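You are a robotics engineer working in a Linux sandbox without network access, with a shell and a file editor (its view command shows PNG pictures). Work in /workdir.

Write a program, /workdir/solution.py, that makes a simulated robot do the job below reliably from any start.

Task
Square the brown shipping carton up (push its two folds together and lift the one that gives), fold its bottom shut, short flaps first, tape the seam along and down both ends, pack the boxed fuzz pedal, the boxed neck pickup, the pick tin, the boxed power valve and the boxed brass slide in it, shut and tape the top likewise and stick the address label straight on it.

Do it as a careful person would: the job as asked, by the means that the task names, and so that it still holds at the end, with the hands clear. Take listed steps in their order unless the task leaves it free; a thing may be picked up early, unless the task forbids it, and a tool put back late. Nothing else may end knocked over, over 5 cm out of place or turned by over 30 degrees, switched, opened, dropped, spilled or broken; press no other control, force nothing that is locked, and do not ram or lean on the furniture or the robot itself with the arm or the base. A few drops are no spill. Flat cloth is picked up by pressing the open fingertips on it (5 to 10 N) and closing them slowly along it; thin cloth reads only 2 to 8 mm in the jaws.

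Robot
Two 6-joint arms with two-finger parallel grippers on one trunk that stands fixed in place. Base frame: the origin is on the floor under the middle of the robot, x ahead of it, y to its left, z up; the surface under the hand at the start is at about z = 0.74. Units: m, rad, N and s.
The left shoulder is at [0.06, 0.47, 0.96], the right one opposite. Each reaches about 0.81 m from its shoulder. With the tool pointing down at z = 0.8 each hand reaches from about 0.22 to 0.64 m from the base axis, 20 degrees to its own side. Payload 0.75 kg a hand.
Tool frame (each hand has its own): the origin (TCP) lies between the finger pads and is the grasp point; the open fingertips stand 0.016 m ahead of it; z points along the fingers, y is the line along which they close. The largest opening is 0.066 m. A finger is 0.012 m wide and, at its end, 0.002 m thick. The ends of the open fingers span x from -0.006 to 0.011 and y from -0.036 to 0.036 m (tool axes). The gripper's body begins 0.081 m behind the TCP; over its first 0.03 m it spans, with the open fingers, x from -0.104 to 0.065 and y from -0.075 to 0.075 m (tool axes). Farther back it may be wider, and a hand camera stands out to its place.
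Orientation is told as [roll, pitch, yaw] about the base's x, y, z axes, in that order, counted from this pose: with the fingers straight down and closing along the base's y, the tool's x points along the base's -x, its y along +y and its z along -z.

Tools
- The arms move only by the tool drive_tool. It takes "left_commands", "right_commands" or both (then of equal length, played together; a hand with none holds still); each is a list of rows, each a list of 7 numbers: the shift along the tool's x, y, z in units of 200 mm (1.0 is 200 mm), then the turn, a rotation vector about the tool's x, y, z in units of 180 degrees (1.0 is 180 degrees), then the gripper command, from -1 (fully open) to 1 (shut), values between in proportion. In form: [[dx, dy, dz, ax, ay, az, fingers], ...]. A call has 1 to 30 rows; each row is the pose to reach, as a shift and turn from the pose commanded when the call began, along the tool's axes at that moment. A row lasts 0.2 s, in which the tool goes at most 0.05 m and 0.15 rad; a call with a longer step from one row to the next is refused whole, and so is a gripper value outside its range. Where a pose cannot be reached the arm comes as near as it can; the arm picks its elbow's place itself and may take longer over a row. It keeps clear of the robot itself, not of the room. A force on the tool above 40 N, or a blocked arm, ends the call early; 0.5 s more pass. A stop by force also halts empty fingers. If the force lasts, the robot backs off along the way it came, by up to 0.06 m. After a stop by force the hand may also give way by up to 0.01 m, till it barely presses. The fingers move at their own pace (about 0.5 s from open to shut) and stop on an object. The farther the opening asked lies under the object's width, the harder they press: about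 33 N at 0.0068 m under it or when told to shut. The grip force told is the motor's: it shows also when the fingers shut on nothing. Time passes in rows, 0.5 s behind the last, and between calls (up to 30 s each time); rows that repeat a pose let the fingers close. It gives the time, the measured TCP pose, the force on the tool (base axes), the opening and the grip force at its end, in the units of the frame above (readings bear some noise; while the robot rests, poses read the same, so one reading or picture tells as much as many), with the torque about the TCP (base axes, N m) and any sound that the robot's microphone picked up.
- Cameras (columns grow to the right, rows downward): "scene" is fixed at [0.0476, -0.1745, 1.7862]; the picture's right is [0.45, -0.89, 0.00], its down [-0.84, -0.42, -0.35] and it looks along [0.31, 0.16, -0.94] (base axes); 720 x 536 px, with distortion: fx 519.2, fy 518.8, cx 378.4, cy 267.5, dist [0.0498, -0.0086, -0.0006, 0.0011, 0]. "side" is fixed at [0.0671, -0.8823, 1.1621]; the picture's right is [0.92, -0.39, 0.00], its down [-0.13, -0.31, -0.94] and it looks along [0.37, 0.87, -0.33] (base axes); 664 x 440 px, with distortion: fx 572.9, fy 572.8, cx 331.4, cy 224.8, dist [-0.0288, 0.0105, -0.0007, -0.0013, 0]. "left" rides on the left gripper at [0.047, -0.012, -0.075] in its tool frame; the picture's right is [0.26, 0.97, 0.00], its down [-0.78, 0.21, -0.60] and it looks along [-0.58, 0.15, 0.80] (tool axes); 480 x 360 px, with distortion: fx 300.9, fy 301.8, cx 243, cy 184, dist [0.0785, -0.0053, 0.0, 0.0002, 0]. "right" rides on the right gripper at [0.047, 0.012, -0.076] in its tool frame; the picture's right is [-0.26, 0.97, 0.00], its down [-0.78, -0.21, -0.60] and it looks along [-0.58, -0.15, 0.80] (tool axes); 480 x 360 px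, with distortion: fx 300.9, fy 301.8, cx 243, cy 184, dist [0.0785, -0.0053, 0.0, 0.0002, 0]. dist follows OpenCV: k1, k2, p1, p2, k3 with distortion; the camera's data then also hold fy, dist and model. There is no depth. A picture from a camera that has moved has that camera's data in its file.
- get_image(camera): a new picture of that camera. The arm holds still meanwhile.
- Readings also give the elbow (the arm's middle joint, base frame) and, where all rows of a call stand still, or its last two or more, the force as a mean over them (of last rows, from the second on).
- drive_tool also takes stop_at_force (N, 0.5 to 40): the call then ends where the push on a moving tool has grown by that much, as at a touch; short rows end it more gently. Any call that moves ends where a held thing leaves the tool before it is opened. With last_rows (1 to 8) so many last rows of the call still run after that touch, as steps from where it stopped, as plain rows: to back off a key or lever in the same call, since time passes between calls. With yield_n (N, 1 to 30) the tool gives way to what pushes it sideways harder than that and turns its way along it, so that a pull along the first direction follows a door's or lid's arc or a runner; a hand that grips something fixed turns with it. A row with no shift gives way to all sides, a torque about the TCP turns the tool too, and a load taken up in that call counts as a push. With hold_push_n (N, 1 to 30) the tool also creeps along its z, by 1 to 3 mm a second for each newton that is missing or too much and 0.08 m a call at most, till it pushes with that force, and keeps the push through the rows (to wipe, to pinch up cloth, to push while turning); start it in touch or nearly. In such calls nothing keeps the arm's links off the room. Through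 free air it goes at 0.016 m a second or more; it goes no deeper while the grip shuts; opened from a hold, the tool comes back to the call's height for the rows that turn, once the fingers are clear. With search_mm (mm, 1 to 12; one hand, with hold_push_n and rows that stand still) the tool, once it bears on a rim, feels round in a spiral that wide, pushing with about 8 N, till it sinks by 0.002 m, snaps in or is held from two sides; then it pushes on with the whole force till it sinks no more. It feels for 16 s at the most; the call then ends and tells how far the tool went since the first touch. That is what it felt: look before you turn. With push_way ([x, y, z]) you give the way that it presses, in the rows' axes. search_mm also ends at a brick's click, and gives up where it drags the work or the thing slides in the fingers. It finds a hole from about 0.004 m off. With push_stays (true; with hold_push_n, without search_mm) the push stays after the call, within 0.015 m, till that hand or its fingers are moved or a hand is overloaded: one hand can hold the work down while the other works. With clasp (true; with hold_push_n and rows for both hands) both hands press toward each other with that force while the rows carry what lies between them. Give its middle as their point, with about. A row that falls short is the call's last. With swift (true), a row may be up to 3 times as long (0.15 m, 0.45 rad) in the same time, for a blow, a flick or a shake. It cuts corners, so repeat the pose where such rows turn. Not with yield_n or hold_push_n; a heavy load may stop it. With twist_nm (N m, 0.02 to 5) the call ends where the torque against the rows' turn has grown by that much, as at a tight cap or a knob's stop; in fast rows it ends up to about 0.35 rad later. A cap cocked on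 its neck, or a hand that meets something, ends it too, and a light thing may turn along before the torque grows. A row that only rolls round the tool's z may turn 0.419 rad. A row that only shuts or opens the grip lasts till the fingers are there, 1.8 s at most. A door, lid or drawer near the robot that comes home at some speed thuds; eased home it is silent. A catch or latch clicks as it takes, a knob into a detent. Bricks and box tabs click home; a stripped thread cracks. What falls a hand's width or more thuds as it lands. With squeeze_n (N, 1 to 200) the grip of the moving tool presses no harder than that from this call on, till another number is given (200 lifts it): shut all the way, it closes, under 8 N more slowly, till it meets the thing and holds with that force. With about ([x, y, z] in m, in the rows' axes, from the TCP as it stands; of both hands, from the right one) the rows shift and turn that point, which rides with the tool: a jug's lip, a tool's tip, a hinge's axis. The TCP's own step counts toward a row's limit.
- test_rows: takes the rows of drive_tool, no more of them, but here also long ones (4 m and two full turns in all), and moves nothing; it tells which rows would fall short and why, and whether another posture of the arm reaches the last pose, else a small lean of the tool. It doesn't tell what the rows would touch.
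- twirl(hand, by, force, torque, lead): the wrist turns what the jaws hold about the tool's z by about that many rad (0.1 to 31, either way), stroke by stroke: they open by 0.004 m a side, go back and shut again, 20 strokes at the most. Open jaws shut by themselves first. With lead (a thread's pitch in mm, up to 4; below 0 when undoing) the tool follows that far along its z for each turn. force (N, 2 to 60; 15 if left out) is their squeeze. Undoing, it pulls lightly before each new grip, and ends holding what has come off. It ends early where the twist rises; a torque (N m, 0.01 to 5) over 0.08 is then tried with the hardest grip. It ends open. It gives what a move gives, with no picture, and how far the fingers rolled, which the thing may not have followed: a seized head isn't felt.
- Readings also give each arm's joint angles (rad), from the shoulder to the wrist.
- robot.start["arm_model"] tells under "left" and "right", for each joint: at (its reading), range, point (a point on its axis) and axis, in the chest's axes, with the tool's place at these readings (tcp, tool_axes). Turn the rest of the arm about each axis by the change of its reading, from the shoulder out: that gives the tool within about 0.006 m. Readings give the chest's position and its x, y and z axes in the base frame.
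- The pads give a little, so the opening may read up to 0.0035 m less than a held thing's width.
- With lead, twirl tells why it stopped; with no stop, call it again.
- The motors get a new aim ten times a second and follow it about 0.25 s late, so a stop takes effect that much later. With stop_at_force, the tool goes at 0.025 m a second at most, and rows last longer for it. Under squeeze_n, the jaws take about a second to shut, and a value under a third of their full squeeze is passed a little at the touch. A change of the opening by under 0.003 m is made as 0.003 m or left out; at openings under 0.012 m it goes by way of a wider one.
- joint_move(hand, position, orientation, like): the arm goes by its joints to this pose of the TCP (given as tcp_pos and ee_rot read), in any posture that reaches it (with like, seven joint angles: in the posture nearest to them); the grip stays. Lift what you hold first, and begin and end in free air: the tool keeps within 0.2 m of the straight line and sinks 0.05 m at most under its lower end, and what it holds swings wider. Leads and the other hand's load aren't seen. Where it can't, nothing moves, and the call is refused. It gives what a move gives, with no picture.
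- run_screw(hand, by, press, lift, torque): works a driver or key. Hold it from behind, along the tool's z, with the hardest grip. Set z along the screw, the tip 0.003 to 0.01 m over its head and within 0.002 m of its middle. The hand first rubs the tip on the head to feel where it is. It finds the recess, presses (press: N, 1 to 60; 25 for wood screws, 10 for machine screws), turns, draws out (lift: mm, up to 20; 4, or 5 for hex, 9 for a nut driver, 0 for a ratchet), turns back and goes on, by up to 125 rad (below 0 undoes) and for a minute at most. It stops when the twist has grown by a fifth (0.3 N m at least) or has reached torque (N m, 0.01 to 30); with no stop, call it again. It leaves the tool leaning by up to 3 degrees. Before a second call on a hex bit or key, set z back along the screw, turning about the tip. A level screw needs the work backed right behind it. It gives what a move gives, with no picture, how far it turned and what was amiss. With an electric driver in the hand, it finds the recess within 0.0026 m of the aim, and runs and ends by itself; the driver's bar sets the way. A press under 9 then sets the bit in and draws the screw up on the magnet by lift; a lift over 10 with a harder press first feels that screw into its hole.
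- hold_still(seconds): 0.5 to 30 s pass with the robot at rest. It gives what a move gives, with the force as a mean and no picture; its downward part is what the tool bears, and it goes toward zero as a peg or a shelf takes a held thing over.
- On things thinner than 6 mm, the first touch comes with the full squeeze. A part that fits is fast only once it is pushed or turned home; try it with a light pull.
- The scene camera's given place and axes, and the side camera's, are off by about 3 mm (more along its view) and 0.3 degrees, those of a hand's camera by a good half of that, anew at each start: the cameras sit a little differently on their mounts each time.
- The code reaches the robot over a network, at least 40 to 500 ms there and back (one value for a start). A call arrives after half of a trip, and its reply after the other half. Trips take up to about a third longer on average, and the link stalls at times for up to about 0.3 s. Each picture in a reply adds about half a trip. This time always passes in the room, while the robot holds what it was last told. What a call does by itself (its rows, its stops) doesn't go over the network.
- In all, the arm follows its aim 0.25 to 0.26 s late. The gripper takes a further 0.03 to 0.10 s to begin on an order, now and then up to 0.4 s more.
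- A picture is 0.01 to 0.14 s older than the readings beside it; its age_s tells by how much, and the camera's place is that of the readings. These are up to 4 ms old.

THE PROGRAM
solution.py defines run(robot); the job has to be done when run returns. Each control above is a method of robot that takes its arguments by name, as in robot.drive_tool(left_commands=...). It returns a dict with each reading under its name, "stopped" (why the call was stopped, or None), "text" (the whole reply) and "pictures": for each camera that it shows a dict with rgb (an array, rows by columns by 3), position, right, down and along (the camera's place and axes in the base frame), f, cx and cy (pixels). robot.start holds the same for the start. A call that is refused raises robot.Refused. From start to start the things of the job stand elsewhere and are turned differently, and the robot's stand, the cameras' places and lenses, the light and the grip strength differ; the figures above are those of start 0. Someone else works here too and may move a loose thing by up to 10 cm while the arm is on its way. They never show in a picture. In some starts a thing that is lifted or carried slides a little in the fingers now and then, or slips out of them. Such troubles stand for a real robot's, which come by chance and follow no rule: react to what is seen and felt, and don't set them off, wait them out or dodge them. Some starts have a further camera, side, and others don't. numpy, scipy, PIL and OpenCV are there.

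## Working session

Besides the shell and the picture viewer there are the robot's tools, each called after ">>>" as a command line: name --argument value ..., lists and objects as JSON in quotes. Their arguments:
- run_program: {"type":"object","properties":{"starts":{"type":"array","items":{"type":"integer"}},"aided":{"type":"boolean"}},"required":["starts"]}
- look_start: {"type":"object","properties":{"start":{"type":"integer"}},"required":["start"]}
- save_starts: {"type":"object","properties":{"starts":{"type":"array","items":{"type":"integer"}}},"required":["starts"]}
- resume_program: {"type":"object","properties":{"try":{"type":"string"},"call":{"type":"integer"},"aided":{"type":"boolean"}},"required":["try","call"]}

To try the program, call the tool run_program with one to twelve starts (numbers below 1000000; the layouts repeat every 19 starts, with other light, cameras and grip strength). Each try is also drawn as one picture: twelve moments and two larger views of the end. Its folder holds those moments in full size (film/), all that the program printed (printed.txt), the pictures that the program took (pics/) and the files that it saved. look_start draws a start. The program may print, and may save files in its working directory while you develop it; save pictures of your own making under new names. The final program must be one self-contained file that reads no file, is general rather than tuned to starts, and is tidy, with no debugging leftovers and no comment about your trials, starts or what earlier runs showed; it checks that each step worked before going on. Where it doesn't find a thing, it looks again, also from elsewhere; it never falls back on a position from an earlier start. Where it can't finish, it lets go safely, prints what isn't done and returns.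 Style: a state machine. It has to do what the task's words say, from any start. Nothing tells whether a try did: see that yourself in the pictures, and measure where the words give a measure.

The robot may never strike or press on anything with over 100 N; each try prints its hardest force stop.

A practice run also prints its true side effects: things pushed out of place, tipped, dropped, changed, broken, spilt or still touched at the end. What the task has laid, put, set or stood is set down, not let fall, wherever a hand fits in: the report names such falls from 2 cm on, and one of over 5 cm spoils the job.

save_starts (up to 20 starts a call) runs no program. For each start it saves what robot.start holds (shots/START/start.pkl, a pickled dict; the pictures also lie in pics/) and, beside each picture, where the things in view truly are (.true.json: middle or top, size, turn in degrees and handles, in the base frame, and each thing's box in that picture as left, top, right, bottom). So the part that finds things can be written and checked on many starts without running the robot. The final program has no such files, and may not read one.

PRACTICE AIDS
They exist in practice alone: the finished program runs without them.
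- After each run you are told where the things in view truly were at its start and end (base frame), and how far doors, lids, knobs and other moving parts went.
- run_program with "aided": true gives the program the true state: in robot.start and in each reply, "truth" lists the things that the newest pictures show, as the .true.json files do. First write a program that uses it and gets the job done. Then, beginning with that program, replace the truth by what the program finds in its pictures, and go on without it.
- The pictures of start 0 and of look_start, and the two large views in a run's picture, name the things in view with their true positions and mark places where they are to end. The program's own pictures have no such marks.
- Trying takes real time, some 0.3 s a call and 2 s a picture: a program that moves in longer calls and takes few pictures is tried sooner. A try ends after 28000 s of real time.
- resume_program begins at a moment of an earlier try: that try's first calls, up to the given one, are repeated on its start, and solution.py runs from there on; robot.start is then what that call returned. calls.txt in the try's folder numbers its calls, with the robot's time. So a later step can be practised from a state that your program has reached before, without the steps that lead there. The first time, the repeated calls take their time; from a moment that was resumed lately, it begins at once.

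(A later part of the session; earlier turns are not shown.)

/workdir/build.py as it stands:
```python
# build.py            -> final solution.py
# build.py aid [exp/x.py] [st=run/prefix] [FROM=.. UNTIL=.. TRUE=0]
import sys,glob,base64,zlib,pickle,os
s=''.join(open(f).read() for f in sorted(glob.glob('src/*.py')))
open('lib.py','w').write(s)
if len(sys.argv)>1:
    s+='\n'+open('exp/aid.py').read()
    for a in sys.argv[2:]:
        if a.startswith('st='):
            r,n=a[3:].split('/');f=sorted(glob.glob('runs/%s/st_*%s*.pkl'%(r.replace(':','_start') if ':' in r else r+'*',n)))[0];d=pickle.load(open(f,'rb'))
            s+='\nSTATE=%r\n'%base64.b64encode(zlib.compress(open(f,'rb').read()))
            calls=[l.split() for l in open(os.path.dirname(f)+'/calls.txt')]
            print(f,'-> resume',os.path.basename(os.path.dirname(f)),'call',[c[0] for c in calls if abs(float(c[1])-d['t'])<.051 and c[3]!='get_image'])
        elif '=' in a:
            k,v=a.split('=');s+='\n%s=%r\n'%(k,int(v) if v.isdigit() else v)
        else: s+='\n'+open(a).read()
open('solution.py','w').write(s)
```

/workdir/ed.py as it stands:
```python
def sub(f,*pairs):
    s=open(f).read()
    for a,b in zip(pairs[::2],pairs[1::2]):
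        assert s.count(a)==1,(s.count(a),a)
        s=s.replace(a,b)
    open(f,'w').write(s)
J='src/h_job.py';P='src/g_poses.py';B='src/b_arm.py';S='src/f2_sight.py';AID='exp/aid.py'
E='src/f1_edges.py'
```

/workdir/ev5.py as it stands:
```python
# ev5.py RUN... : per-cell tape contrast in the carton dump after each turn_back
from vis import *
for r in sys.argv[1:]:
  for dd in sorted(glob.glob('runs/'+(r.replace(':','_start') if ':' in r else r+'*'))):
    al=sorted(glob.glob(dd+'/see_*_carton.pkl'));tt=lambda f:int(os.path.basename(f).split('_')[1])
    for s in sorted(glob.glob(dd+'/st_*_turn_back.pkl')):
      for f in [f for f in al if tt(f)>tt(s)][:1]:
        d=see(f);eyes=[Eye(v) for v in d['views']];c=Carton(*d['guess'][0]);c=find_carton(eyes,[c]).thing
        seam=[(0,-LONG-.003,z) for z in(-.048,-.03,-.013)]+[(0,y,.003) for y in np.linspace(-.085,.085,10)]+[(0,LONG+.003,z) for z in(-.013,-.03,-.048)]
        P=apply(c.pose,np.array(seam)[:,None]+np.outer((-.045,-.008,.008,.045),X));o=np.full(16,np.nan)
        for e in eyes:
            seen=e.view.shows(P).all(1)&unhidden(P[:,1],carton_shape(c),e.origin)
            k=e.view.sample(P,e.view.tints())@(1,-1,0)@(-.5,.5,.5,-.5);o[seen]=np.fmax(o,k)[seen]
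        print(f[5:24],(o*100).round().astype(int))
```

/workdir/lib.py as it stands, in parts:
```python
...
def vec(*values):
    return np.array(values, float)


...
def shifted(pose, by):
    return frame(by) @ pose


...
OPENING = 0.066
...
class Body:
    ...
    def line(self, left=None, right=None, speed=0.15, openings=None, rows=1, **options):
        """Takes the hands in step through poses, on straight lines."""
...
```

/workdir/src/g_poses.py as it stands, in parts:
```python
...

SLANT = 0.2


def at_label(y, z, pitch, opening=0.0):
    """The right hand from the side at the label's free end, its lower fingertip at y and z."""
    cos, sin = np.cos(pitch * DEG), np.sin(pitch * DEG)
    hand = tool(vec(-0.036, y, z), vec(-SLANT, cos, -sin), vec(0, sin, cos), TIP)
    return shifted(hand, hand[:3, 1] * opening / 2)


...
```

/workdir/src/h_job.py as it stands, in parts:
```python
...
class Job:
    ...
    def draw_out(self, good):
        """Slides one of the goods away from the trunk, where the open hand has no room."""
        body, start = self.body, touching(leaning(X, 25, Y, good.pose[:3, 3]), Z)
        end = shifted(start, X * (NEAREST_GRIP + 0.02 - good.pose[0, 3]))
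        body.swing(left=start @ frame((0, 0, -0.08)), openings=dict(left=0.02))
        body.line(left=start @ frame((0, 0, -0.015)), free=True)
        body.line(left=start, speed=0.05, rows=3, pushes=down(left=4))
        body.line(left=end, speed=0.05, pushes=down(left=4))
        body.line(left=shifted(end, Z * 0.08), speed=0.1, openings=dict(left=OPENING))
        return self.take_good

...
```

```bash
cd /workdir; awk '/== take_good/{on=1} on' runs/116_start66/log.txt | sed -e 's/  */ /g' -e 's/0\.\([0-9]\)/.\1/g' -e 's/\[ /[/g' -e 's/ \]/]/g' | cut -d' ' -f1,3- | cut -c1-110 | head -44
```

```text
== 693.9
 706.4 look_for_good:1756 | l[.317 .413 .955] e[0 0 -1] F[3 -1 1] g.0659 
 !! the tin is not to be seen q .38 .41 .40 .24 .19 .22
 708.7 look_for_good:1756 | l[.365 .362 .954] e[-3 -1 -2] F[-4 1 -1] g.0659 
 !! the tin is not to be seen q .40
 711.3 look_for_good:1756 | l[.239 .294 .954] e[2 1 -2] F[4 -1 1] g.0659 
 tin [.213 .233 .759] e[3 -1 -5 0] q .52
 716.1 draw_out:1808 | l[.248 .235 .832] e[1 2 -1] F[-3 3 -1] g.0202 
 717.5 draw_out:1809 | l[.221 .231 .775] e[1 -2 0] F[1 0 3] g.0202 
 718.9 draw_out:1810 | l[.216 .234 .764] e[2 1 3] F[5 1 16] g.0199 
 72.4 draw_out:1811 | l[.246 .231 .764] e[-6 -2 3] F[-7 2 14] g.0197 
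 722.0 draw_out:1812 | l[.252 .236 .839] e[0 2 -2] F[-1 0 -2] g.0655 
== 722.0
 725.4 look_for_good:1756 | l[.314 .414 .954] e[-3 1 -2] F[3 -1 1] g.0655 
 tin [.248 .216 .762] e[3 2 -2 -2] q .52
 728.5 take_good:1787 | l[.258 .245 .843] e[3 1 0] F[-2 2 0] g.0655 
 tin [.248 .214 .757] e[3 0 -7 -1] q .44
 73.6 take_good:1792 | l[.252 .214 .786] e[4 0 4] F[-3 6 4] g.0655 
 731.6 take_good:1793 | l[.251 .213 .784] e[4 -1 2] F[1 2 6] g.0655 
 732.6 take_good:1793 | l[.25 .214 .781] e[2 0 0] F[1 2 7] g.0655 
 733.6 take_good:1793 | l[.25 .216 .781] e[2 2 -1] F[5 0 0] g.0655 
 734.6 take_good:1794 | l[.246 .215 .772] e[-1 1 0] F[-1 3 7] g.0655 
 735.5 take_good:1794 | l[.243 .213 .762] e[-4 -1 0] F[0 1 6] g.0655 
 736.5 take_good:1794 | l[.243 .212 .752] e[-5 -2 0] F[0 2 7] g.0655 
 739.3 take_good:1796 | l[.244 .212 .751] e[-4 -2 0] F[3 -1 8] g.0466 
 74.6 take_good:1801 | l[.242 .215 .827] e[-6 1 -5] F[1 0 -3] g.0466 
== 74.6
 743.2 stow_good:1824 | l[.36 .037 .922] e[-10 0 -12] F[-4 6 -2] g.0466 
 None q .34 .34
 746.1 stow_good:1826 | l[.383 .037 .862] e[-1 -1 -4] F[-5 6 -1] g.0466 
 747.0 stow_good:1827 | l[.383 .037 .862] e[-1 -1 -4] F[6 -8 -2] g.0466 
 748.2 stow_good:1827 | l[.383 .038 .865] e[-1 0 -1] F[6 -6 -1] g.0466 
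 749.2 stow_good:1828 | l[.384 .038 .855] e[0 0 2] F[0 -1 1] g.0466 
 75.1 stow_good:1828 | l[.384 .039 .842] e[0 1 2] F[0 -1 1] g.0466 
 751.1 stow_good:1828 | l[.385 .038 .829] e[1 0 2] F[1 0 1] g.0466 
 752.1 stow_good:1828 | l[.385 .038 .816] e[1 0 2] F[0 -1 2] g.0466 
 753.0 stow_good:1828 | l[.385 .038 .807] e[2 0 6] F[-1 0 5] g.0466 
 754.6 stow_good:1836 | l[.384 .037 .805] e[-1 -1 -2] F[1 -3 3] g.0561 
 756.7 stow_good:1837 | l[.369 .038 .935] e[0 1 1] F[5 -5 0] g.0567 
== 756.7
 76.1 look_at_carton:1304 | l[.33 .276 1.077] e[-1 5 1] F[4 -2 2] g.0655 | r[.307 -.234 1.072] e[1 1 -5] F[0 0
 top [.35 .014] -6 r93 [-31 -36 0] q .51
```

```bash
cd /workdir; export OMP_NUM_THREADS=1; python3 - <<'E'
from ed import *
sub(P,'''SLANT = 0.2


def at_label(y, z, pitch''','''def at_label(y, z, pitch''','vec(-SLANT, cos, -sin)','vec(-0.2, cos, -sin)',
'''"""The right hand from the side at the label's free end, its lower fingertip at y and z."""''','''"""The right hand at the label's free end, slanting away from the trunk, its lower fingertip at y and z."""''')
sub(J,'''        body.line(left=shifted(end, Z * 0.08), speed=0.1, openings=dict(left=OPENING))
''','''        body.line(left=[shifted(end, Z * z) for z in (0.03, 0.08)], speed=0.1, openings=dict(left=[0.02, OPENING]))
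''')
E
awk 'length>120' src/*; python3 build.py aid; (SRC=0 python3 dry.py 0 2 4 5 > v/d1.txt 2>&1 &  SRC=0 python3 dry.py 8 13 15 17 > v/d2.txt 2>&1; wait); cat v/d1.txt v/d2.txt | grep -E "start|label|lay_down|take_good|Error|line" | cut -c1-170
```

```text
start 0 [0.33  0.322] dry ok: 762 s, 388 calls
    take_labelT r-finger-feeder -2@1863
    stick_labelT hands 2@1897
start 2 [0.38  0.222] dry ok: 773 s, 393 calls
    take_labelT r-finger-feeder -2@1863
    stick_labelT hands 2@1897
start 4 [0.48  0.322] dry ok: 771 s, 390 calls
    take_labelT r-finger-feeder -2@1863
    stick_labelT hands 2@1897
start 5 [0.33  0.372] dry ok: 766 s, 388 calls
    take_labelT r-finger-feeder -2@1863
    stick_labelT hands 2@1897
start 8 [0.43  0.422] dry ok: 779 s, 389 calls
    take_labelT r-finger-feeder -2@1863
    stick_labelT hands 2@1897
start 13 [0.43  0.222] dry ok: 775 s, 393 calls
    take_labelT r-finger-feeder -2@1863
    stick_labelT hands 2@1897
start 15 [0.33  0.272] dry ok: 767 s, 389 calls
    take_labelT r-finger-feeder -2@1863
    stick_labelT hands 2@1897
start 17 [0.43  0.422] dry ok: 779 s, 389 calls
    take_labelT r-finger-feeder -2@1863
    stick_labelT hands 2@1897
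```

```bash
cd /workdir; sed -i 's/hand = tool(vec(-0.036, y, z), vec(-0.2/hand = tool(vec(-0.0375, y, z), vec(-0.2/' src/g_poses.py; python3 build.py aid; SRC=0 python3 dry.py 0 | grep label
```

```text
    take_labelT r-finger-feeder -1@1863
    stick_labelT hands 3@1897
```

>>> run_program --starts '[70,71,72,73,74,75,76,81]' --aided true

```text
start 70: the program ran to its end; ended at 1010 s after 652 calls; force stops 0; side effects: none; picture: runs/117_start70/film.png
truly, at the start (base frame, m): brown shipping carton middle [0.441, -0.011, 0.742], turned -88.0 degrees; boxed fuzz pedal middle [0.515, 0.257, 0.768], turned -88.0 degrees; brown shipping carton inside top [0.396, -0.012, 0.813], turned -88.0 degrees; boxed neck pickup middle [0.432, 0.262, 0.759], turned -93.0 degrees; pick tin middle [0.35, 0.272, 0.754], turned -85.0 degrees; boxed power valve middle [0.495, 0.159, 0.762], turned 1.0 degrees; boxed brass slide middle [0.365, 0.17, 0.759], turned -4.0 degrees; address label middle [0.362, -0.5, 0.815], turned -90.0 degrees; order tray middle [0.43, 0.222, 0.746], turned -90.0 degrees; brown shipping carton back bottom flap middle [0.358, -0.153, 0.751], turned to 0.0 degrees (shut 90.0, open 0.0); brown shipping carton front bottom flap middle [0.354, -0.013, 0.742], turned to 0.0 degrees (shut 90.0, open 0.0); brown shipping carton left bottom flap middle [0.357, 0.017, 0.748], turned to 0.0 degrees (shut 90.0, open 0.0); brown shipping carton back wall middle [0.445, -0.151, 0.751], turned to 178.0 degrees (shut 90.0, open 0.0); brown shipping carton left wall middle [0.44, 0.019, 0.748], turned to 2.0 degrees (shut 90.0, open 0.0); brown shipping carton back top flap middle [0.531, -0.148, 0.751], turned to 0.0 degrees (shut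 90.0, open 0.0); brown shipping carton front top flap middle [0.527, -0.009, 0.742], turned to 0.0 degrees (shut 90.0, open 0.0)
truly, at the end (base frame, m): brown shipping carton middle [0.413, 0.03, 0.792], turned -28.0 degrees; boxed fuzz pedal middle [0.376, -0.002, 0.771], turned -25.0 degrees; brown shipping carton inside top [0.38, -0.034, 0.748], turned -28.0 degrees; boxed neck pickup middle [0.334, -0.046, 0.762], turned -29.0 degrees; pick tin middle [0.37, -0.001, 0.805], turned -28.0 degrees; boxed power valve middle [0.334, -0.046, 0.795], turned 153.0 degrees; boxed brass slide middle [0.42, -0.083, 0.762], turned 153.0 degrees; address label middle [0.369, -0.066, 0.845], turned -116.0 degrees; brown shipping carton back top flap middle [0.369, -0.069, 0.843], turned to 90.3 degrees (shut 90.0, open 0.0); brown shipping carton front top flap middle [0.397, -0.002, 0.843], turned to 90.2 degrees (shut 90.0, open 0.0); brown shipping carton left top flap middle [0.325, -0.003, 0.839], turned to 89.9 degrees (shut 90.0, open 0.0); red tape gun middle [0.432, -0.343, 0.769], turned -3.0 degrees; order tray middle [0.43, 0.222, 0.746], turned -90.0 degrees; brown shipping carton right top flap middle [0.441, -0.068, 0.839], turned to 89.9 degrees (shut 90.0, open 0.0); brown shipping carton back wall middle [0.352, -0.1, 0.792], turned to 92.7 degrees (shut 90.0, open 0.0); brown shipping carton left wall middle [0.292, 0.012, 0.792], turned to 87.3 degrees (shut 90.0, open 0.0)
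truly, parts that move: brown shipping carton back bottom flap turns from 90 (shut) to 0 (open) degrees: 0 at the start, 0 to 90.5 on the way, 90 at the end; brown shipping carton front bottom flap turns from 90 (shut) to 0 (open) degrees: 0 at the start, 0 to 90.3 on the way, 90 at the end; brown shipping carton left bottom flap turns from 90 (shut) to 0 (open) degrees: 0 at the start, 0 to 106.7 on the way, 89.7 at the end; brown shipping carton back wall turns from 90 (shut) to 0 (open) degrees: 178 at the start, 45 to 178 on the way, 92.7 at the end; brown shipping carton left wall turns from 90 (shut) to 0 (open) degrees: 2 at the start, 2 to 135 on the way, 87.3 at the end; brown shipping carton back top flap turns from 90 (shut) to 0 (open) degrees: 0 at the start, -71.3 to 90.3 on the way, 90.3 at the end; brown shipping carton front top flap turns from 90 (shut) to 0 (open) degrees: 0 at the start, -76.2 to 90.7 on the way, 90.2 at the end; brown shipping carton right bottom flap turns from 90 (shut) to 0 (open) degrees: -0 at the start, -0 to 106.5 on the way, 89.7 at the end
The carton is packed, taped and labelled.

start 71: the program ran to its end; ended at 1036 s after 651 calls; force stops 0; side effects: none; picture: runs/117_start71/film.png
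truly, at the start (base frame, m): brown shipping carton middle [0.378, 0.071, 0.742], turned -67.0 degrees; boxed fuzz pedal middle [0.515, 0.357, 0.768], turned -88.0 degrees; brown shipping carton inside top [0.337, 0.053, 0.813], turned -67.0 degrees; boxed neck pickup middle [0.432, 0.362, 0.759], turned -93.0 degrees; pick tin middle [0.35, 0.372, 0.754], turned -85.0 degrees; boxed power valve middle [0.495, 0.259, 0.762], turned 1.0 degrees; boxed brass slide middle [0.365, 0.27, 0.759], turned -4.0 degrees; address label middle [0.362, -0.4, 0.815], turned -90.0 degrees; brown shipping carton back bottom flap middle [0.354, -0.092, 0.751], turned to 0.0 degrees (shut 90.0, open 0.0); brown shipping carton front bottom flap middle [0.299, 0.037, 0.742], turned to 0.0 degrees (shut 90.0, open 0.0); brown shipping carton left bottom flap middle [0.29, 0.066, 0.748], turned to 0.0 degrees (shut 90.0, open 0.0); order tray middle [0.43, 0.322, 0.746], turned -90.0 degrees; brown shipping carton back wall middle [0.433, -0.058, 0.751], turned to 178.0 degrees (shut 90.0, open 0.0); brown shipping carton left wall middle [0.366, 0.098, 0.748], turned to 2.0 degrees (shut 90.0, open 0.0); brown shipping carton left top flap middle [0.442, 0.131, 0.748], turned to 0.0 degrees (shut 90.0, open 0.0); brown shipping carton back top flap middle [0.513, -0.023, 0.751], turned to 0.0 degrees (shut 90.0, open 0.0)
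truly, at the end (base frame, m): brown shipping carton middle [0.408, 0.06, 0.792], turned -28.0 degrees; boxed fuzz pedal middle [0.369, 0.031, 0.771], turned -25.0 degrees; brown shipping carton inside top [0.374, -0.003, 0.748], turned -28.0 degrees; boxed neck pickup middle [0.331, -0.012, 0.762], turned -30.0 degrees; pick tin middle [0.365, 0.033, 0.805], turned -28.0 degrees; boxed power valve middle [0.327, -0.009, 0.795], turned -28.0 degrees; boxed brass slide middle [0.41, -0.053, 0.762], turned 152.0 degrees; address label middle [0.363, -0.039, 0.845], turned -116.0 degrees; brown shipping carton front top flap middle [0.391, 0.029, 0.843], turned to 90.2 degrees (shut 90.0, open 0.0); brown shipping carton back top flap middle [0.363, -0.038, 0.843], turned to 90.3 degrees (shut 90.0, open 0.0); brown shipping carton left top flap middle [0.319, 0.028, 0.839], turned to 89.9 degrees (shut 90.0, open 0.0); label feeder middle [0.4, -0.4, 0.777], turned -90.0 degrees; red tape gun middle [0.45, -0.255, 0.769], turned 4.0 degrees; brown shipping carton right top flap middle [0.435, -0.037, 0.839], turned to 89.9 degrees (shut 90.0, open 0.0); order tray middle [0.43, 0.322, 0.746], turned -90.0 degrees; brown shipping carton back wall middle [0.346, -0.069, 0.792], turned to 92.7 degrees (shut 90.0, open 0.0)
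truly, parts that move: brown shipping carton back bottom flap turns from 90 (shut) to 0 (open) degrees: 0 at the start, 0 to 90.3 on the way, 90 at the end; brown shipping carton front bottom flap turns from 90 (shut) to 0 (open) degrees: 0 at the start, 0 to 90.3 on the way, 90 at the end; brown shipping carton left bottom flap turns from 90 (shut) to 0 (open) degrees: 0 at the start, 0 to 99.8 on the way, 89.7 at the end; brown shipping carton back wall turns from 90 (shut) to 0 (open) degrees: 178 at the start, 45 to 178 on the way, 92.7 at the end; brown shipping carton left wall turns from 90 (shut) to 0 (open) degrees: 2 at the start, 2 to 135 on the way, 87.3 at the end; brown shipping carton left top flap turns from 90 (shut) to 0 (open) degrees: 0 at the start, 0 to 98.2 on the way, 89.9 at the end; brown shipping carton back top flap turns from 90 (shut) to 0 (open) degrees: 0 at the start, -63.2 to 90.3 on the way, 90.3 at the end; brown shipping carton right bottom flap turns from 90 (shut) to 0 (open) degrees: -0 at the start, -0 to 103.8 on the way, 89.7 at the end
The carton is packed, taped and labelled.

start 72: the program ran to its end; ended at 957 s after 649 calls; force stops 0; side effects: none; picture: runs/117_start72/film.png
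truly, at the start (base frame, m): brown shipping carton middle [0.269, 0.015, 0.742], turned -62.0 degrees; boxed fuzz pedal middle [0.415, 0.307, 0.768], turned -88.0 degrees; brown shipping carton inside top [0.23, -0.005, 0.813], turned -62.0 degrees; boxed neck pickup middle [0.332, 0.312, 0.759], turned -93.0 degrees; pick tin middle [0.25, 0.322, 0.754], turned -85.0 degrees; boxed power valve middle [0.395, 0.209, 0.762], turned 1.0 degrees; boxed brass slide middle [0.265, 0.22, 0.759], turned -4.0 degrees; address label middle [0.262, -0.45, 0.815], turned -90.0 degrees; brown shipping carton left wall middle [0.255, 0.042, 0.748], turned to 2.0 degrees (shut 90.0, open 0.0); brown shipping carton back wall middle [0.335, -0.108, 0.751], turned to 178.0 degrees (shut 90.0, open 0.0); brown shipping carton left top flap middle [0.328, 0.081, 0.748], turned to 0.0 degrees (shut 90.0, open 0.0); brown shipping carton front top flap middle [0.346, 0.056, 0.742], turned to 0.0 degrees (shut 90.0, open 0.0); brown shipping carton left bottom flap middle [0.182, 0.004, 0.748], turned to 0.0 degrees (shut 90.0, open 0.0); brown shipping carton front bottom flap middle [0.193, -0.025, 0.742], turned to 0.0 degrees (shut 90.0, open 0.0); brown shipping carton back top flap middle [0.411, -0.068, 0.751], turned to 0.0 degrees (shut 90.0, open 0.0); brown shipping carton back bottom flap middle [0.258, -0.149, 0.751], turned to 0.0 degrees (shut 90.0, open 0.0)
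truly, at the end (base frame, m): brown shipping carton middle [0.416, 0.063, 0.792], turned -27.0 degrees; boxed fuzz pedal middle [0.38, 0.034, 0.77], turned -26.0 degrees; brown shipping carton inside top [0.384, -0.001, 0.748], turned -27.0 degrees; boxed neck pickup middle [0.338, -0.013, 0.762], turned -29.0 degrees; pick tin middle [0.378, 0.03, 0.804], turned -27.0 degrees; boxed power valve middle [0.34, -0.011, 0.795], turned -26.0 degrees; boxed brass slide middle [0.421, -0.046, 0.762], turned 152.0 degrees; address label middle [0.374, -0.036, 0.845], turned -117.0 degrees; red tape gun middle [0.349, -0.29, 0.769], turned 2.0 degrees; brown shipping carton back top flap middle [0.373, -0.036, 0.843], turned to 90.3 degrees (shut 90.0, open 0.0); brown shipping carton front top flap middle [0.4, 0.031, 0.843], turned to 90.2 degrees (shut 90.0, open 0.0); brown shipping carton left top flap middle [0.328, 0.029, 0.839], turned to 89.9 degrees (shut 90.0, open 0.0); order tray middle [0.33, 0.272, 0.746], turned -90.0 degrees; brown shipping carton back wall middle [0.357, -0.068, 0.792], turned to 92.7 degrees (shut 90.0, open 0.0); brown shipping carton right top flap middle [0.445, -0.033, 0.839], turned to 89.9 degrees (shut 90.0, open 0.0); label feeder middle [0.3, -0.45, 0.777], turned -90.0 degrees
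truly, parts that move: brown shipping carton left wall turns from 90 (shut) to 0 (open) degrees: 2 at the start, 2 to 135 on the way, 87.3 at the end; brown shipping carton back wall turns from 90 (shut) to 0 (open) degrees: 178 at the start, 45 to 178 on the way, 92.7 at the end; brown shipping carton left top flap turns from 90 (shut) to 0 (open) degrees: 0 at the start, 0 to 100 on the way, 89.9 at the end; brown shipping carton front top flap turns from 90 (shut) to 0 (open) degrees: 0 at the start, -71.7 to 90.3 on the way, 90.2 at the end; brown shipping carton left bottom flap turns from 90 (shut) to 0 (open) degrees: 0 at the start, 0 to 100.5 on the way, 89.7 at the end; brown shipping carton front bottom flap turns from 90 (shut) to 0 (open) degrees: 0 at the start, 0 to 90.3 on the way, 90 at the end; brown shipping carton back top flap turns from 90 (shut) to 0 (open) degrees: 0 at the start, -66.6 to 90.3 on the way, 90.3 at the end; brown shipping carton back bottom flap turns from 90 (shut) to 0 (open) degrees: 0 at the start, 0 to 90.3 on the way, 90 at the end
TROUBLE left hand out of reach, approached as far as the arm can [('centre', 1416), ('both', 418)]
  @ 39  backW=178 leftW=2 rightW=2 | [0.269, 0.015, 0.743] -62.0 1
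The carton is packed, taped and labelled.

start 73: the program ran to its end; ended at 1160 s after 662 calls; force stops 0; side effects: none; picture: runs/117_start73/film.png
truly, at the start (base frame, m): boxed fuzz pedal middle [0.415, 0.407, 0.768], turned -88.0 degrees; brown shipping carton inside top [0.224, 0.113, 0.813], turned -73.0 degrees; boxed neck pickup middle [0.332, 0.412, 0.759], turned -93.0 degrees; pick tin middle [0.25, 0.422, 0.754], turned -85.0 degrees; boxed power valve middle [0.395, 0.309, 0.762], turned 1.0 degrees; boxed brass slide middle [0.265, 0.32, 0.759], turned -4.0 degrees; address label middle [0.262, -0.35, 0.815], turned -90.0 degrees; brown shipping carton back wall middle [0.307, -0.009, 0.751], turned to 178.0 degrees (shut 90.0, open 0.0); brown shipping carton back bottom flap middle [0.224, -0.033, 0.751], turned to 0.0 degrees (shut 90.0, open 0.0); brown shipping carton right wall middle [0.316, -0.038, 0.744], turned to 2.0 degrees (shut 90.0, open 0.0); brown shipping carton back top flap middle [0.39, 0.016, 0.751], turned to 0.0 degrees (shut 90.0, open 0.0); brown shipping carton right bottom flap middle [0.236, -0.061, 0.744], turned to -0.0 degrees (shut 90.0, open 0.0); brown shipping carton left wall middle [0.258, 0.154, 0.748], turned to 2.0 degrees (shut 90.0, open 0.0); brown shipping carton right top flap middle [0.394, -0.014, 0.744], turned to -0.0 degrees (shut 90.0, open 0.0); brown shipping carton front bottom flap middle [0.184, 0.101, 0.742], turned to 0.0 degrees (shut 90.0, open 0.0); brown shipping carton front top flap middle [0.349, 0.15, 0.742], turned to 0.0 degrees (shut 90.0, open 0.0)
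truly, at the end (base frame, m): brown shipping carton middle [0.418, 0.058, 0.792], turned -29.0 degrees; boxed fuzz pedal middle [0.382, 0.029, 0.771], turned -27.0 degrees; boxed neck pickup middle [0.336, -0.013, 0.762], turned -29.0 degrees; pick tin middle [0.378, 0.027, 0.805], turned -28.0 degrees; boxed power valve middle [0.339, -0.016, 0.795], turned -30.0 degrees; boxed brass slide middle [0.413, -0.05, 0.762], turned 152.0 degrees; address label middle [0.372, -0.039, 0.845], turned -118.0 degrees; label feeder middle [0.3, -0.35, 0.777], turned -90.0 degrees; red tape gun middle [0.356, -0.212, 0.769], turned -4.0 degrees; brown shipping carton back top flap middle [0.372, -0.04, 0.843], turned to 90.3 degrees (shut 90.0, open 0.0); brown shipping carton front top flap middle [0.401, 0.027, 0.843], turned to 90.2 degrees (shut 90.0, open 0.0); brown shipping carton left top flap middle [0.329, 0.027, 0.839], turned to 89.9 degrees (shut 90.0, open 0.0); brown shipping carton right top flap middle [0.444, -0.04, 0.839], turned to 89.9 degrees (shut 90.0, open 0.0); brown shipping carton back wall middle [0.355, -0.071, 0.792], turned to 92.7 degrees (shut 90.0, open 0.0); order tray middle [0.33, 0.372, 0.746], turned -90.0 degrees; brown shipping carton left wall middle [0.297, 0.042, 0.792], turned to 87.3 degrees (shut 90.0, open 0.0)
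truly, parts that move: brown shipping carton back wall turns from 90 (shut) to 0 (open) degrees: 178 at the start, 45 to 178 on the way, 92.7 at the end; brown shipping carton back bottom flap turns from 90 (shut) to 0 (open) degrees: 0 at the start, 0 to 90.5 on the way, 90 at the end; brown shipping carton right wall turns from 90 (shut) to 0 (open) degrees: 2 at the start, 2 to 135 on the way, 87.3 at the end; brown shipping carton back top flap turns from 90 (shut) to 0 (open) degrees: 0 at the start, -67.8 to 90.3 on the way, 90.3 at the end; brown shipping carton right bottom flap turns from 90 (shut) to 0 (open) degrees: -0 at the start, -0 to 105.8 on the way, 89.7 at the end; brown shipping carton left wall turns from 90 (shut) to 0 (open) degrees: 2 at the start, 2 to 101.6 on the way, 87.3 at the end; brown shipping carton right top flap turns from 90 (shut) to 0 (open) degrees: -0 at the start, -0 to 102 on the way, 89.9 at the end; brown shipping carton front bottom flap turns from 90 (shut) to 0 (open) degrees: 0 at the start, 0 to 90.3 on the way, 90 at the end
TROUBLE the carton does not open [('square', 1471)]
  @ 78  backW=178 leftW=2 rightW=2 | [0.325, 0.136, 0.742] -88.0 0
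The carton is packed, taped and labelled.

start 74: the program ran to its end; ended at 1031 s after 661 calls; force stops 0; side effects: none; picture: runs/117_start74/film.png
truly, at the start (base frame, m): brown shipping carton middle [0.41, 0.18, 0.742], turned -90.0 degrees; boxed fuzz pedal middle [0.515, 0.457, 0.768], turned -88.0 degrees; brown shipping carton inside top [0.365, 0.18, 0.813], turned -90.0 degrees; boxed neck pickup middle [0.432, 0.462, 0.759], turned -93.0 degrees; pick tin middle [0.35, 0.472, 0.754], turned -85.0 degrees; boxed power valve middle [0.495, 0.359, 0.762], turned 1.0 degrees; boxed brass slide middle [0.365, 0.37, 0.759], turned -4.0 degrees; address label middle [0.362, -0.3, 0.815], turned -90.0 degrees; brown shipping carton back bottom flap middle [0.324, 0.04, 0.751], turned to 0.0 degrees (shut 90.0, open 0.0); brown shipping carton back wall middle [0.41, 0.04, 0.751], turned to 178.0 degrees (shut 90.0, open 0.0); order tray middle [0.43, 0.422, 0.746], turned -90.0 degrees; brown shipping carton front bottom flap middle [0.324, 0.18, 0.742], turned to 0.0 degrees (shut 90.0, open 0.0); brown shipping carton left bottom flap middle [0.328, 0.21, 0.748], turned to 0.0 degrees (shut 90.0, open 0.0); brown shipping carton back top flap middle [0.496, 0.04, 0.751], turned to 0.0 degrees (shut 90.0, open 0.0); red tape gun middle [0.44, -0.155, 0.769], turned 5.0 degrees; brown shipping carton left wall middle [0.41, 0.21, 0.748], turned to 2.0 degrees (shut 90.0, open 0.0)
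truly, at the end (base frame, m): brown shipping carton middle [0.417, 0.107, 0.792], turned -29.0 degrees; address label middle [0.37, 0.013, 0.845], turned -118.0 degrees; label feeder middle [0.4, -0.3, 0.777], turned -90.0 degrees; brown shipping carton back top flap middle [0.371, 0.009, 0.843], turned to 90.3 degrees (shut 90.0, open 0.0); brown shipping carton front top flap middle [0.4, 0.076, 0.843], turned to 90.2 degrees (shut 90.0, open 0.0); brown shipping carton left top flap middle [0.328, 0.076, 0.839], turned to 89.9 degrees (shut 90.0, open 0.0); red tape gun middle [0.442, -0.154, 0.769], turned 2.0 degrees; brown shipping carton right top flap middle [0.443, 0.009, 0.839], turned to 89.9 degrees (shut 90.0, open 0.0); brown shipping carton back wall middle [0.354, -0.022, 0.792], turned to 92.7 degrees (shut 90.0, open 0.0); order tray middle [0.43, 0.422, 0.746], turned -90.0 degrees; brown shipping carton left wall middle [0.296, 0.091, 0.792], turned to 87.3 degrees (shut 90.0, open 0.0); brown shipping carton right wall middle [0.475, -0.007, 0.792], turned to 87.3 degrees (shut 90.0, open 0.0)
truly, parts that move: brown shipping carton back bottom flap turns from 90 (shut) to 0 (open) degrees: 0 at the start, 0 to 90.3 on the way, 90 at the end; brown shipping carton back wall turns from 90 (shut) to 0 (open) degrees: 178 at the start, 45 to 178 on the way, 92.7 at the end; brown shipping carton front bottom flap turns from 90 (shut) to 0 (open) degrees: 0 at the start, 0 to 90.3 on the way, 90 at the end; brown shipping carton left bottom flap turns from 90 (shut) to 0 (open) degrees: 0 at the start, 0 to 102.7 on the way, 89.7 at the end; brown shipping carton back top flap turns from 90 (shut) to 0 (open) degrees: 0 at the start, -65.9 to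 90.3 on the way, 90.3 at the end; brown shipping carton left wall turns from 90 (shut) to 0 (open) degrees: 2 at the start, 2 to 135 on the way, 87.3 at the end; brown shipping carton left top flap turns from 90 (shut) to 0 (open) degrees: 0 at the start, 0 to 100.9 on the way, 89.9 at the end; brown shipping carton front top flap turns from 90 (shut) to 0 (open) degrees: 0 at the start, -72.2 to 90.4 on the way, 90.2 at the end
TROUBLE the right hand cannot reach along its way [('fold', 1622), ('push_long_flap', 1573)]
  @ 447  backT=-31 backW=93 frontB=90 frontT=90 leftB=90 leftT=90 leftW=87 rightT=90 rightW=87 | [0.41, 0.032, 0.792] -105.0 90
The carton is packed, taped and labelled.

start 75: the program ran to its end; ended at 1109 s after 753 calls; force stops 0; side effects: none; picture: runs/117_start75/film.png
truly, at the start (base frame, m): brown shipping carton middle [0.41, 0.18, 0.742], turned -90.0 degrees; boxed fuzz pedal middle [0.515, 0.457, 0.768], turned -88.0 degrees; brown shipping carton inside top [0.365, 0.18, 0.813], turned -90.0 degrees; boxed neck pickup middle [0.432, 0.462, 0.759], turned -93.0 degrees; pick tin middle [0.35, 0.472, 0.754], turned -85.0 degrees; boxed power valve middle [0.495, 0.359, 0.762], turned 1.0 degrees; boxed brass slide middle [0.365, 0.37, 0.759], turned -4.0 degrees; address label middle [0.362, -0.3, 0.815], turned -90.0 degrees; brown shipping carton back bottom flap middle [0.324, 0.04, 0.751], turned to 0.0 degrees (shut 90.0, open 0.0); brown shipping carton back wall middle [0.41, 0.04, 0.751], turned to 178.0 degrees (shut 90.0, open 0.0); brown shipping carton front bottom flap middle [0.324, 0.18, 0.742], turned to 0.0 degrees (shut 90.0, open 0.0); brown shipping carton left bottom flap middle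 [0.328, 0.21, 0.748], turned to 0.0 degrees (shut 90.0, open 0.0); brown shipping carton back top flap middle [0.496, 0.04, 0.751], turned to 0.0 degrees (shut 90.0, open 0.0); brown shipping carton left wall middle [0.41, 0.21, 0.748], turned to 2.0 degrees (shut 90.0, open 0.0); red tape gun middle [0.44, -0.155, 0.769], turned 5.0 degrees; brown shipping carton front top flap middle [0.496, 0.18, 0.742], turned to 0.0 degrees (shut 90.0, open 0.0)
truly, at the end (base frame, m): brown shipping carton middle [0.422, 0.111, 0.792], turned -28.0 degrees; address label middle [0.379, 0.014, 0.845], turned -118.0 degrees; label feeder middle [0.4, -0.3, 0.777], turned -90.0 degrees; brown shipping carton back top flap middle [0.377, 0.012, 0.843], turned to 90.3 degrees (shut 90.0, open 0.0); brown shipping carton front top flap middle [0.405, 0.079, 0.843], turned to 90.2 degrees (shut 90.0, open 0.0); brown shipping carton left top flap middle [0.333, 0.077, 0.839], turned to 89.9 degrees (shut 90.0, open 0.0); brown shipping carton right top flap middle [0.449, 0.014, 0.839], turned to 89.9 degrees (shut 90.0, open 0.0); red tape gun middle [0.457, -0.155, 0.769], turned 3.0 degrees; brown shipping carton back wall middle [0.361, -0.02, 0.792], turned to 92.7 degrees (shut 90.0, open 0.0); order tray middle [0.43, 0.422, 0.746], turned -90.0 degrees; brown shipping carton left wall middle [0.301, 0.092, 0.792], turned to 87.3 degrees (shut 90.0, open 0.0); brown shipping carton right wall middle [0.481, -0.002, 0.792], turned to 87.3 degrees (shut 90.0, open 0.0); brown shipping carton front bottom flap middle [0.405, 0.079, 0.742], turned to 90.0 degrees (shut 90.0, open 0.0)
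truly, parts that move: brown shipping carton back bottom flap turns from 90 (shut) to 0 (open) degrees: 0 at the start, -0.2 to 90.6 on the way, 90 at the end; brown shipping carton back wall turns from 90 (shut) to 0 (open) degrees: 178 at the start, 45 to 178 on the way, 92.7 at the end; brown shipping carton front bottom flap turns from 90 (shut) to 0 (open) degrees: 0 at the start, -0.1 to 90.3 on the way, 90 at the end; brown shipping carton left bottom flap turns from 90 (shut) to 0 (open) degrees: 0 at the start, 0 to 102.5 on the way, 89.7 at the end; brown shipping carton back top flap turns from 90 (shut) to 0 (open) degrees: 0 at the start, -67.7 to 90.3 on the way, 90.3 at the end; brown shipping carton left wall turns from 90 (shut) to 0 (open) degrees: 2 at the start, 2 to 135 on the way, 87.3 at the end; brown shipping carton front top flap turns from 90 (shut) to 0 (open) degrees: 0 at the start, -74.9 to 90.6 on the way, 90.2 at the end; brown shipping carton left top flap turns from 90 (shut) to 0 (open) degrees: 0 at the start, 0 to 101.8 on the way, 89.9 at the end
TROUBLE the carton does not open [('square', 1471)]
  @ 80  backW=178 leftW=2 rightW=2 | [0.343, 0.189, 0.742] -90.0 0
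TROUBLE the tape does not take [('tape', 1702), ('far_half', 1224)]
  @ 579  backT=90 backW=93 frontB=90 frontT=90 leftB=90 leftT=90 leftW=87 rightT=90 rightW=87 | [0.421, 0.109, 0.792] -28.0 90
The carton is packed, taped and labelled.

start 76: the program ran to its end; ended at 1089 s after 628 calls; force stops 0; side effects: none; picture: runs/117_start76/film.png
truly, at the start (base frame, m): brown shipping carton middle [0.329, 0.079, 0.742], turned -97.0 degrees; boxed fuzz pedal middle [0.415, 0.357, 0.768], turned -88.0 degrees; brown shipping carton inside top [0.285, 0.085, 0.813], turned -97.0 degrees; boxed neck pickup middle [0.332, 0.362, 0.759], turned -93.0 degrees; pick tin middle [0.25, 0.372, 0.754], turned -85.0 degrees; boxed power valve middle [0.395, 0.259, 0.762], turned 1.0 degrees; boxed brass slide middle [0.265, 0.27, 0.759], turned -4.0 degrees; address label middle [0.262, -0.4, 0.815], turned -90.0 degrees; label feeder middle [0.3, -0.4, 0.777], turned -90.0 degrees; blue tour t-shirt middle [0.541, -0.537, 0.786], its own corners (two of the hem, then the upper outer ends) [[0.584, -0.438, 0.742], [0.565, -0.47, 0.741], [0.502, -0.44, 0.771], [0.515, -0.441, 0.744]], the middle of its top edge [0.52, -0.595, 0.819], 12% lying open; order tray middle [0.33, 0.322, 0.746], turned -90.0 degrees; red tape gun middle [0.328, -0.246, 0.769], turned 6.0 degrees; patch plug middle [0.448, 0.466, 0.75], turned -90.0 degrees; patch plug middle [0.448, 0.506, 0.75], turned -90.0 degrees; patch plug middle [0.448, 0.538, 0.75], turned -90.0 degrees; patch plug middle [0.448, 0.578, 0.75], turned -90.0 degrees
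truly, at the end (base frame, m): brown shipping carton middle [0.416, 0.063, 0.792], turned -26.0 degrees; boxed fuzz pedal middle [0.379, 0.031, 0.77], turned -23.0 degrees; brown shipping carton inside top [0.384, -0.001, 0.748], turned -26.0 degrees; boxed neck pickup middle [0.34, -0.013, 0.762], turned -27.0 degrees; pick tin middle [0.374, 0.031, 0.805], turned -26.0 degrees; boxed power valve middle [0.336, -0.015, 0.795], turned -28.0 degrees; boxed brass slide middle [0.42, -0.048, 0.762], turned 154.0 degrees; address label middle [0.374, -0.031, 0.845], turned -114.0 degrees; red tape gun middle [0.334, -0.243, 0.769], turned 7.0 degrees; brown shipping carton back top flap middle [0.374, -0.036, 0.843], turned to 90.3 degrees (shut 90.0, open 0.0); brown shipping carton front top flap middle [0.4, 0.031, 0.843], turned to 90.2 degrees (shut 90.0, open 0.0); label feeder middle [0.3, -0.4, 0.777], turned -90.0 degrees; brown shipping carton left top flap middle [0.328, 0.028, 0.839], turned to 89.9 degrees (shut 90.0, open 0.0); brown shipping carton right top flap middle [0.446, -0.033, 0.839], turned to 89.9 degrees (shut 90.0, open 0.0); brown shipping carton back wall middle [0.358, -0.068, 0.792], turned to 92.7 degrees (shut 90.0, open 0.0); order tray middle [0.33, 0.322, 0.746], turned -90.0 degrees
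truly, parts that move: brown shipping carton left bottom flap turns from 90 (shut) to 0 (open) degrees: 0 at the start, 0 to 104.6 on the way, 89.7 at the end; brown shipping carton left top flap turns from 90 (shut) to 0 (open) degrees: 0 at the start, 0 to 101.9 on the way, 89.9 at the end; brown shipping carton left wall turns from 90 (shut) to 0 (open) degrees: 2 at the start, 2 to 135 on the way, 87.3 at the end; brown shipping carton back top flap turns from 90 (shut) to 0 (open) degrees: 0 at the start, -65.6 to 90.3 on the way, 90.3 at the end; brown shipping carton right top flap turns from 90 (shut) to 0 (open) degrees: -0 at the start, -0 to 102 on the way, 89.9 at the end; brown shipping carton front top flap turns from 90 (shut) to 0 (open) degrees: 0 at the start, -73.8 to 90.6 on the way, 90.2 at the end; brown shipping carton back wall turns from 90 (shut) to 0 (open) degrees: 178 at the start, 45 to 178 on the way, 92.7 at the end; brown shipping carton front bottom flap turns from 90 (shut) to 0 (open) degrees: 0 at the start, 0 to 90.3 on the way, 90 at the end
The carton is packed, taped and labelled.

start 81: the program ran to its end; ended at 1123 s after 655 calls; force stops 0; side effects: none; picture: runs/117_start81/film.png
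truly, at the start (base frame, m): brown shipping carton middle [0.344, 0.115, 0.742], turned -74.0 degrees; boxed fuzz pedal middle [0.415, 0.407, 0.768], turned -88.0 degrees; brown shipping carton inside top [0.301, 0.103, 0.813], turned -74.0 degrees; boxed neck pickup middle [0.332, 0.412, 0.759], turned -93.0 degrees; pick tin middle [0.25, 0.422, 0.754], turned -85.0 degrees; boxed power valve middle [0.395, 0.309, 0.762], turned 1.0 degrees; boxed brass slide middle [0.265, 0.32, 0.759], turned -4.0 degrees; address label middle [0.262, -0.35, 0.815], turned -90.0 degrees; brown shipping carton back bottom flap middle [0.298, -0.043, 0.751], turned to 0.0 degrees (shut 90.0, open 0.0); brown shipping carton back wall middle [0.381, -0.02, 0.751], turned to 178.0 degrees (shut 90.0, open 0.0); brown shipping carton front bottom flap middle [0.26, 0.091, 0.742], turned to 0.0 degrees (shut 90.0, open 0.0); brown shipping carton left bottom flap middle [0.256, 0.121, 0.748], turned to 0.0 degrees (shut 90.0, open 0.0); order tray middle [0.33, 0.372, 0.746], turned -90.0 degrees; brown shipping carton left wall middle [0.335, 0.144, 0.748], turned to 2.0 degrees (shut 90.0, open 0.0); patch plug middle [0.448, 0.516, 0.75], turned -90.0 degrees; brown shipping carton back top flap middle [0.464, 0.003, 0.751], turned to 0.0 degrees (shut 90.0, open 0.0)
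truly, at the end (base frame, m): brown shipping carton middle [0.42, 0.066, 0.792], turned -27.0 degrees; boxed fuzz pedal middle [0.384, 0.038, 0.77], turned -26.0 degrees; pick tin middle [0.377, 0.037, 0.805], turned -27.0 degrees; boxed power valve middle [0.341, -0.008, 0.795], turned -27.0 degrees; address label middle [0.376, -0.032, 0.845], turned -117.0 degrees; label feeder middle [0.3, -0.35, 0.777], turned -90.0 degrees; red tape gun middle [0.353, -0.204, 0.769], turned 2.0 degrees; brown shipping carton back top flap middle [0.376, -0.033, 0.843], turned to 90.3 degrees (shut 90.0, open 0.0); brown shipping carton front top flap middle [0.404, 0.034, 0.843], turned to 90.2 degrees (shut 90.0, open 0.0); brown shipping carton left top flap middle [0.332, 0.032, 0.839], turned to 89.9 degrees (shut 90.0, open 0.0); brown shipping carton right top flap middle [0.448, -0.031, 0.839], turned to 89.9 degrees (shut 90.0, open 0.0); brown shipping carton back wall middle [0.36, -0.065, 0.792], turned to 92.7 degrees (shut 90.0, open 0.0); order tray middle [0.33, 0.372, 0.746], turned -90.0 degrees; brown shipping carton left wall middle [0.3, 0.047, 0.792], turned to 87.3 degrees (shut 90.0, open 0.0); brown shipping carton right wall middle [0.481, -0.046, 0.792], turned to 87.3 degrees (shut 90.0, open 0.0); patch plug middle [0.448, 0.516, 0.75], turned -90.0 degrees
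truly, parts that move: brown shipping carton back bottom flap turns from 90 (shut) to 0 (open) degrees: 0 at the start, 0 to 90.3 on the way, 90 at the end; brown shipping carton back wall turns from 90 (shut) to 0 (open) degrees: 178 at the start, 45 to 178 on the way, 92.7 at the end; brown shipping carton front bottom flap turns from 90 (shut) to 0 (open) degrees: 0 at the start, 0 to 90.3 on the way, 90 at the end; brown shipping carton left bottom flap turns from 90 (shut) to 0 (open) degrees: 0 at the start, 0 to 101.1 on the way, 89.7 at the end; brown shipping carton left wall turns from 90 (shut) to 0 (open) degrees: 2 at the start, 2 to 135 on the way, 87.3 at the end; brown shipping carton back top flap turns from 90 (shut) to 0 (open) degrees: 0 at the start, -66 to 90.3 on the way, 90.3 at the end; brown shipping carton left top flap turns from 90 (shut) to 0 (open) degrees: 0 at the start, 0 to 101 on the way, 89.9 at the end; brown shipping carton front top flap turns from 90 (shut) to 0 (open) degrees: 0 at the start, -71.6 to 90.3 on the way, 90.2 at the end
TROUBLE the valve is not in the grip [('take_good', 1796)]
  @ 384  backB=90 frontB=90 leftB=90 leftW=87 | [0.412, 0.051, 0.792] -96.0 90
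The carton is packed, taped and labelled.
```

```bash
cd /workdir; export OMP_NUM_THREADS=1; python3 build.py >/dev/null; python3 ev5.py 117 | cut -c1-130; python3 ev5.py 112 | cut -c1-130; grep -c "== true_up" runs/117*/log.txt | tr '\n' ' '
```

```text
117_start70/see_038 [63 67 74 75 76 70 75 67 66 63 66 68 68 73 74 77]
117_start70/see_090 [69 62 66 77 72 68 65 64 61 63 66 67 65 79 75 70]
117_start71/see_039 [79 89 87 71 63 59 63 61 56 55 60 65 68 65 78 78]
117_start71/see_092 [76 66 67 61 61 64 60 55 53 53 57 58 69 80 70 78]
117_start72/see_038 [70 68 71 61 61 61 56 55 52 46 47 53 59 88 87 85]
117_start72/see_086 [71 67 68 60 59 56 52 48 45 37 38 44 51 83 74 72]
117_start73/see_048 [87 86 89 66 63 64 65 63 61 60 58 58 60 74 70 72]
117_start73/see_105 [71 74 77 64 62 65 62 63 62 62 57 53 54 72 70 70]
117_start74/see_036 [83 80 85 68 71 69 68 65 62 59 56 57 59 78 77 76]
117_start74/see_093 [73 71 73 65 68 67 63 61 57 53 49 53 56 76 75 73]
117_start75/see_041 [74 76 80 73 73 69 66 66 63 61 56 55 57 79 75 74]
117_start75/see_101 [70 69 74 66 68 69 65 61 58 56 54 50 50 77 74 71]
117_start76/see_040 [50 72 73 70 68 65 63 60 56 52 48 48 49 87 82 78]
117_start76/see_097 [70 67 66 65 64 60 60 53 49 42 34 38 42 81 75 74]
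117_start81/see_041 [75 75 77 75 71 70 73 65 64 60 57 63 65 78 77 74]
117_start81/see_101 [72 65 67 69 70 67 63 62 58 54 57 61 63 76 76 72]
112_start62/see_045 [93 87 92 73 70 68 67 64 61 57 52 54 56 80 76 75]
112_start62/see_106 [76 74 77 66 66 64 61 58 53 48 46 48 54 76 72 73]
112_start63/see_039 [79 78 78 69 69 67 66 65 61 55 50 53 57 77 73 72]
112_start63/see_094 [69 70 71 66 66 64 58 55 51 44 39 43 48 75 78 76]
112_start64/see_035 [66 68 72 75 75 75 75 74 75 73 75 74 74 67 68 71]
112_start64/see_082 [71 62 61 74 73 74 74 73 74 74 74 73 73 75 73 70]
112_start65/see_039 [77 81 83 70 70 69 66 66 62 59 56 60 64 76 73 72]
112_start65/see_091 [66 74 74 69 68 66 62 59 54 51 49 54 57 76 73 75]
112_start66/see_040 [73 70 72 66 66 65 62 64 66 69 69 69 70 86 86 83]
112_start67/see_035 [66 73 80 76 75 74 75 72 72 69 66 63 60 78 75 76]
112_start67/see_083 [64 67 65 75 75 74 72 70 68 63 59 56 54 76 75 73]
112_start68/see_040 [69 74 76 71 68 67 67 64 62 59 57 59 63 71 73 73]
112_start68/see_095 [70 64 67 67 66 64 61 62 61 59 57 53 63 75 73 71]
112_start69/see_041 [68 69 70 69 67 65 65 62 59 55 50 48 52 81 85 82]
112_start69/see_096 [68 64 65 66 63 61 59 55 51 46 39 39 46 78 75 72]
runs/117_start70/log.txt:0 runs/117_start71/log.txt:0 runs/117_start72/log.txt:0 runs/117_start73/log.txt:0 runs/117_start74/log.txt:1 runs/117_start75/log.txt:0 runs/117_start76/log.txt:0 runs/117_start81/log.txt:0 
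```

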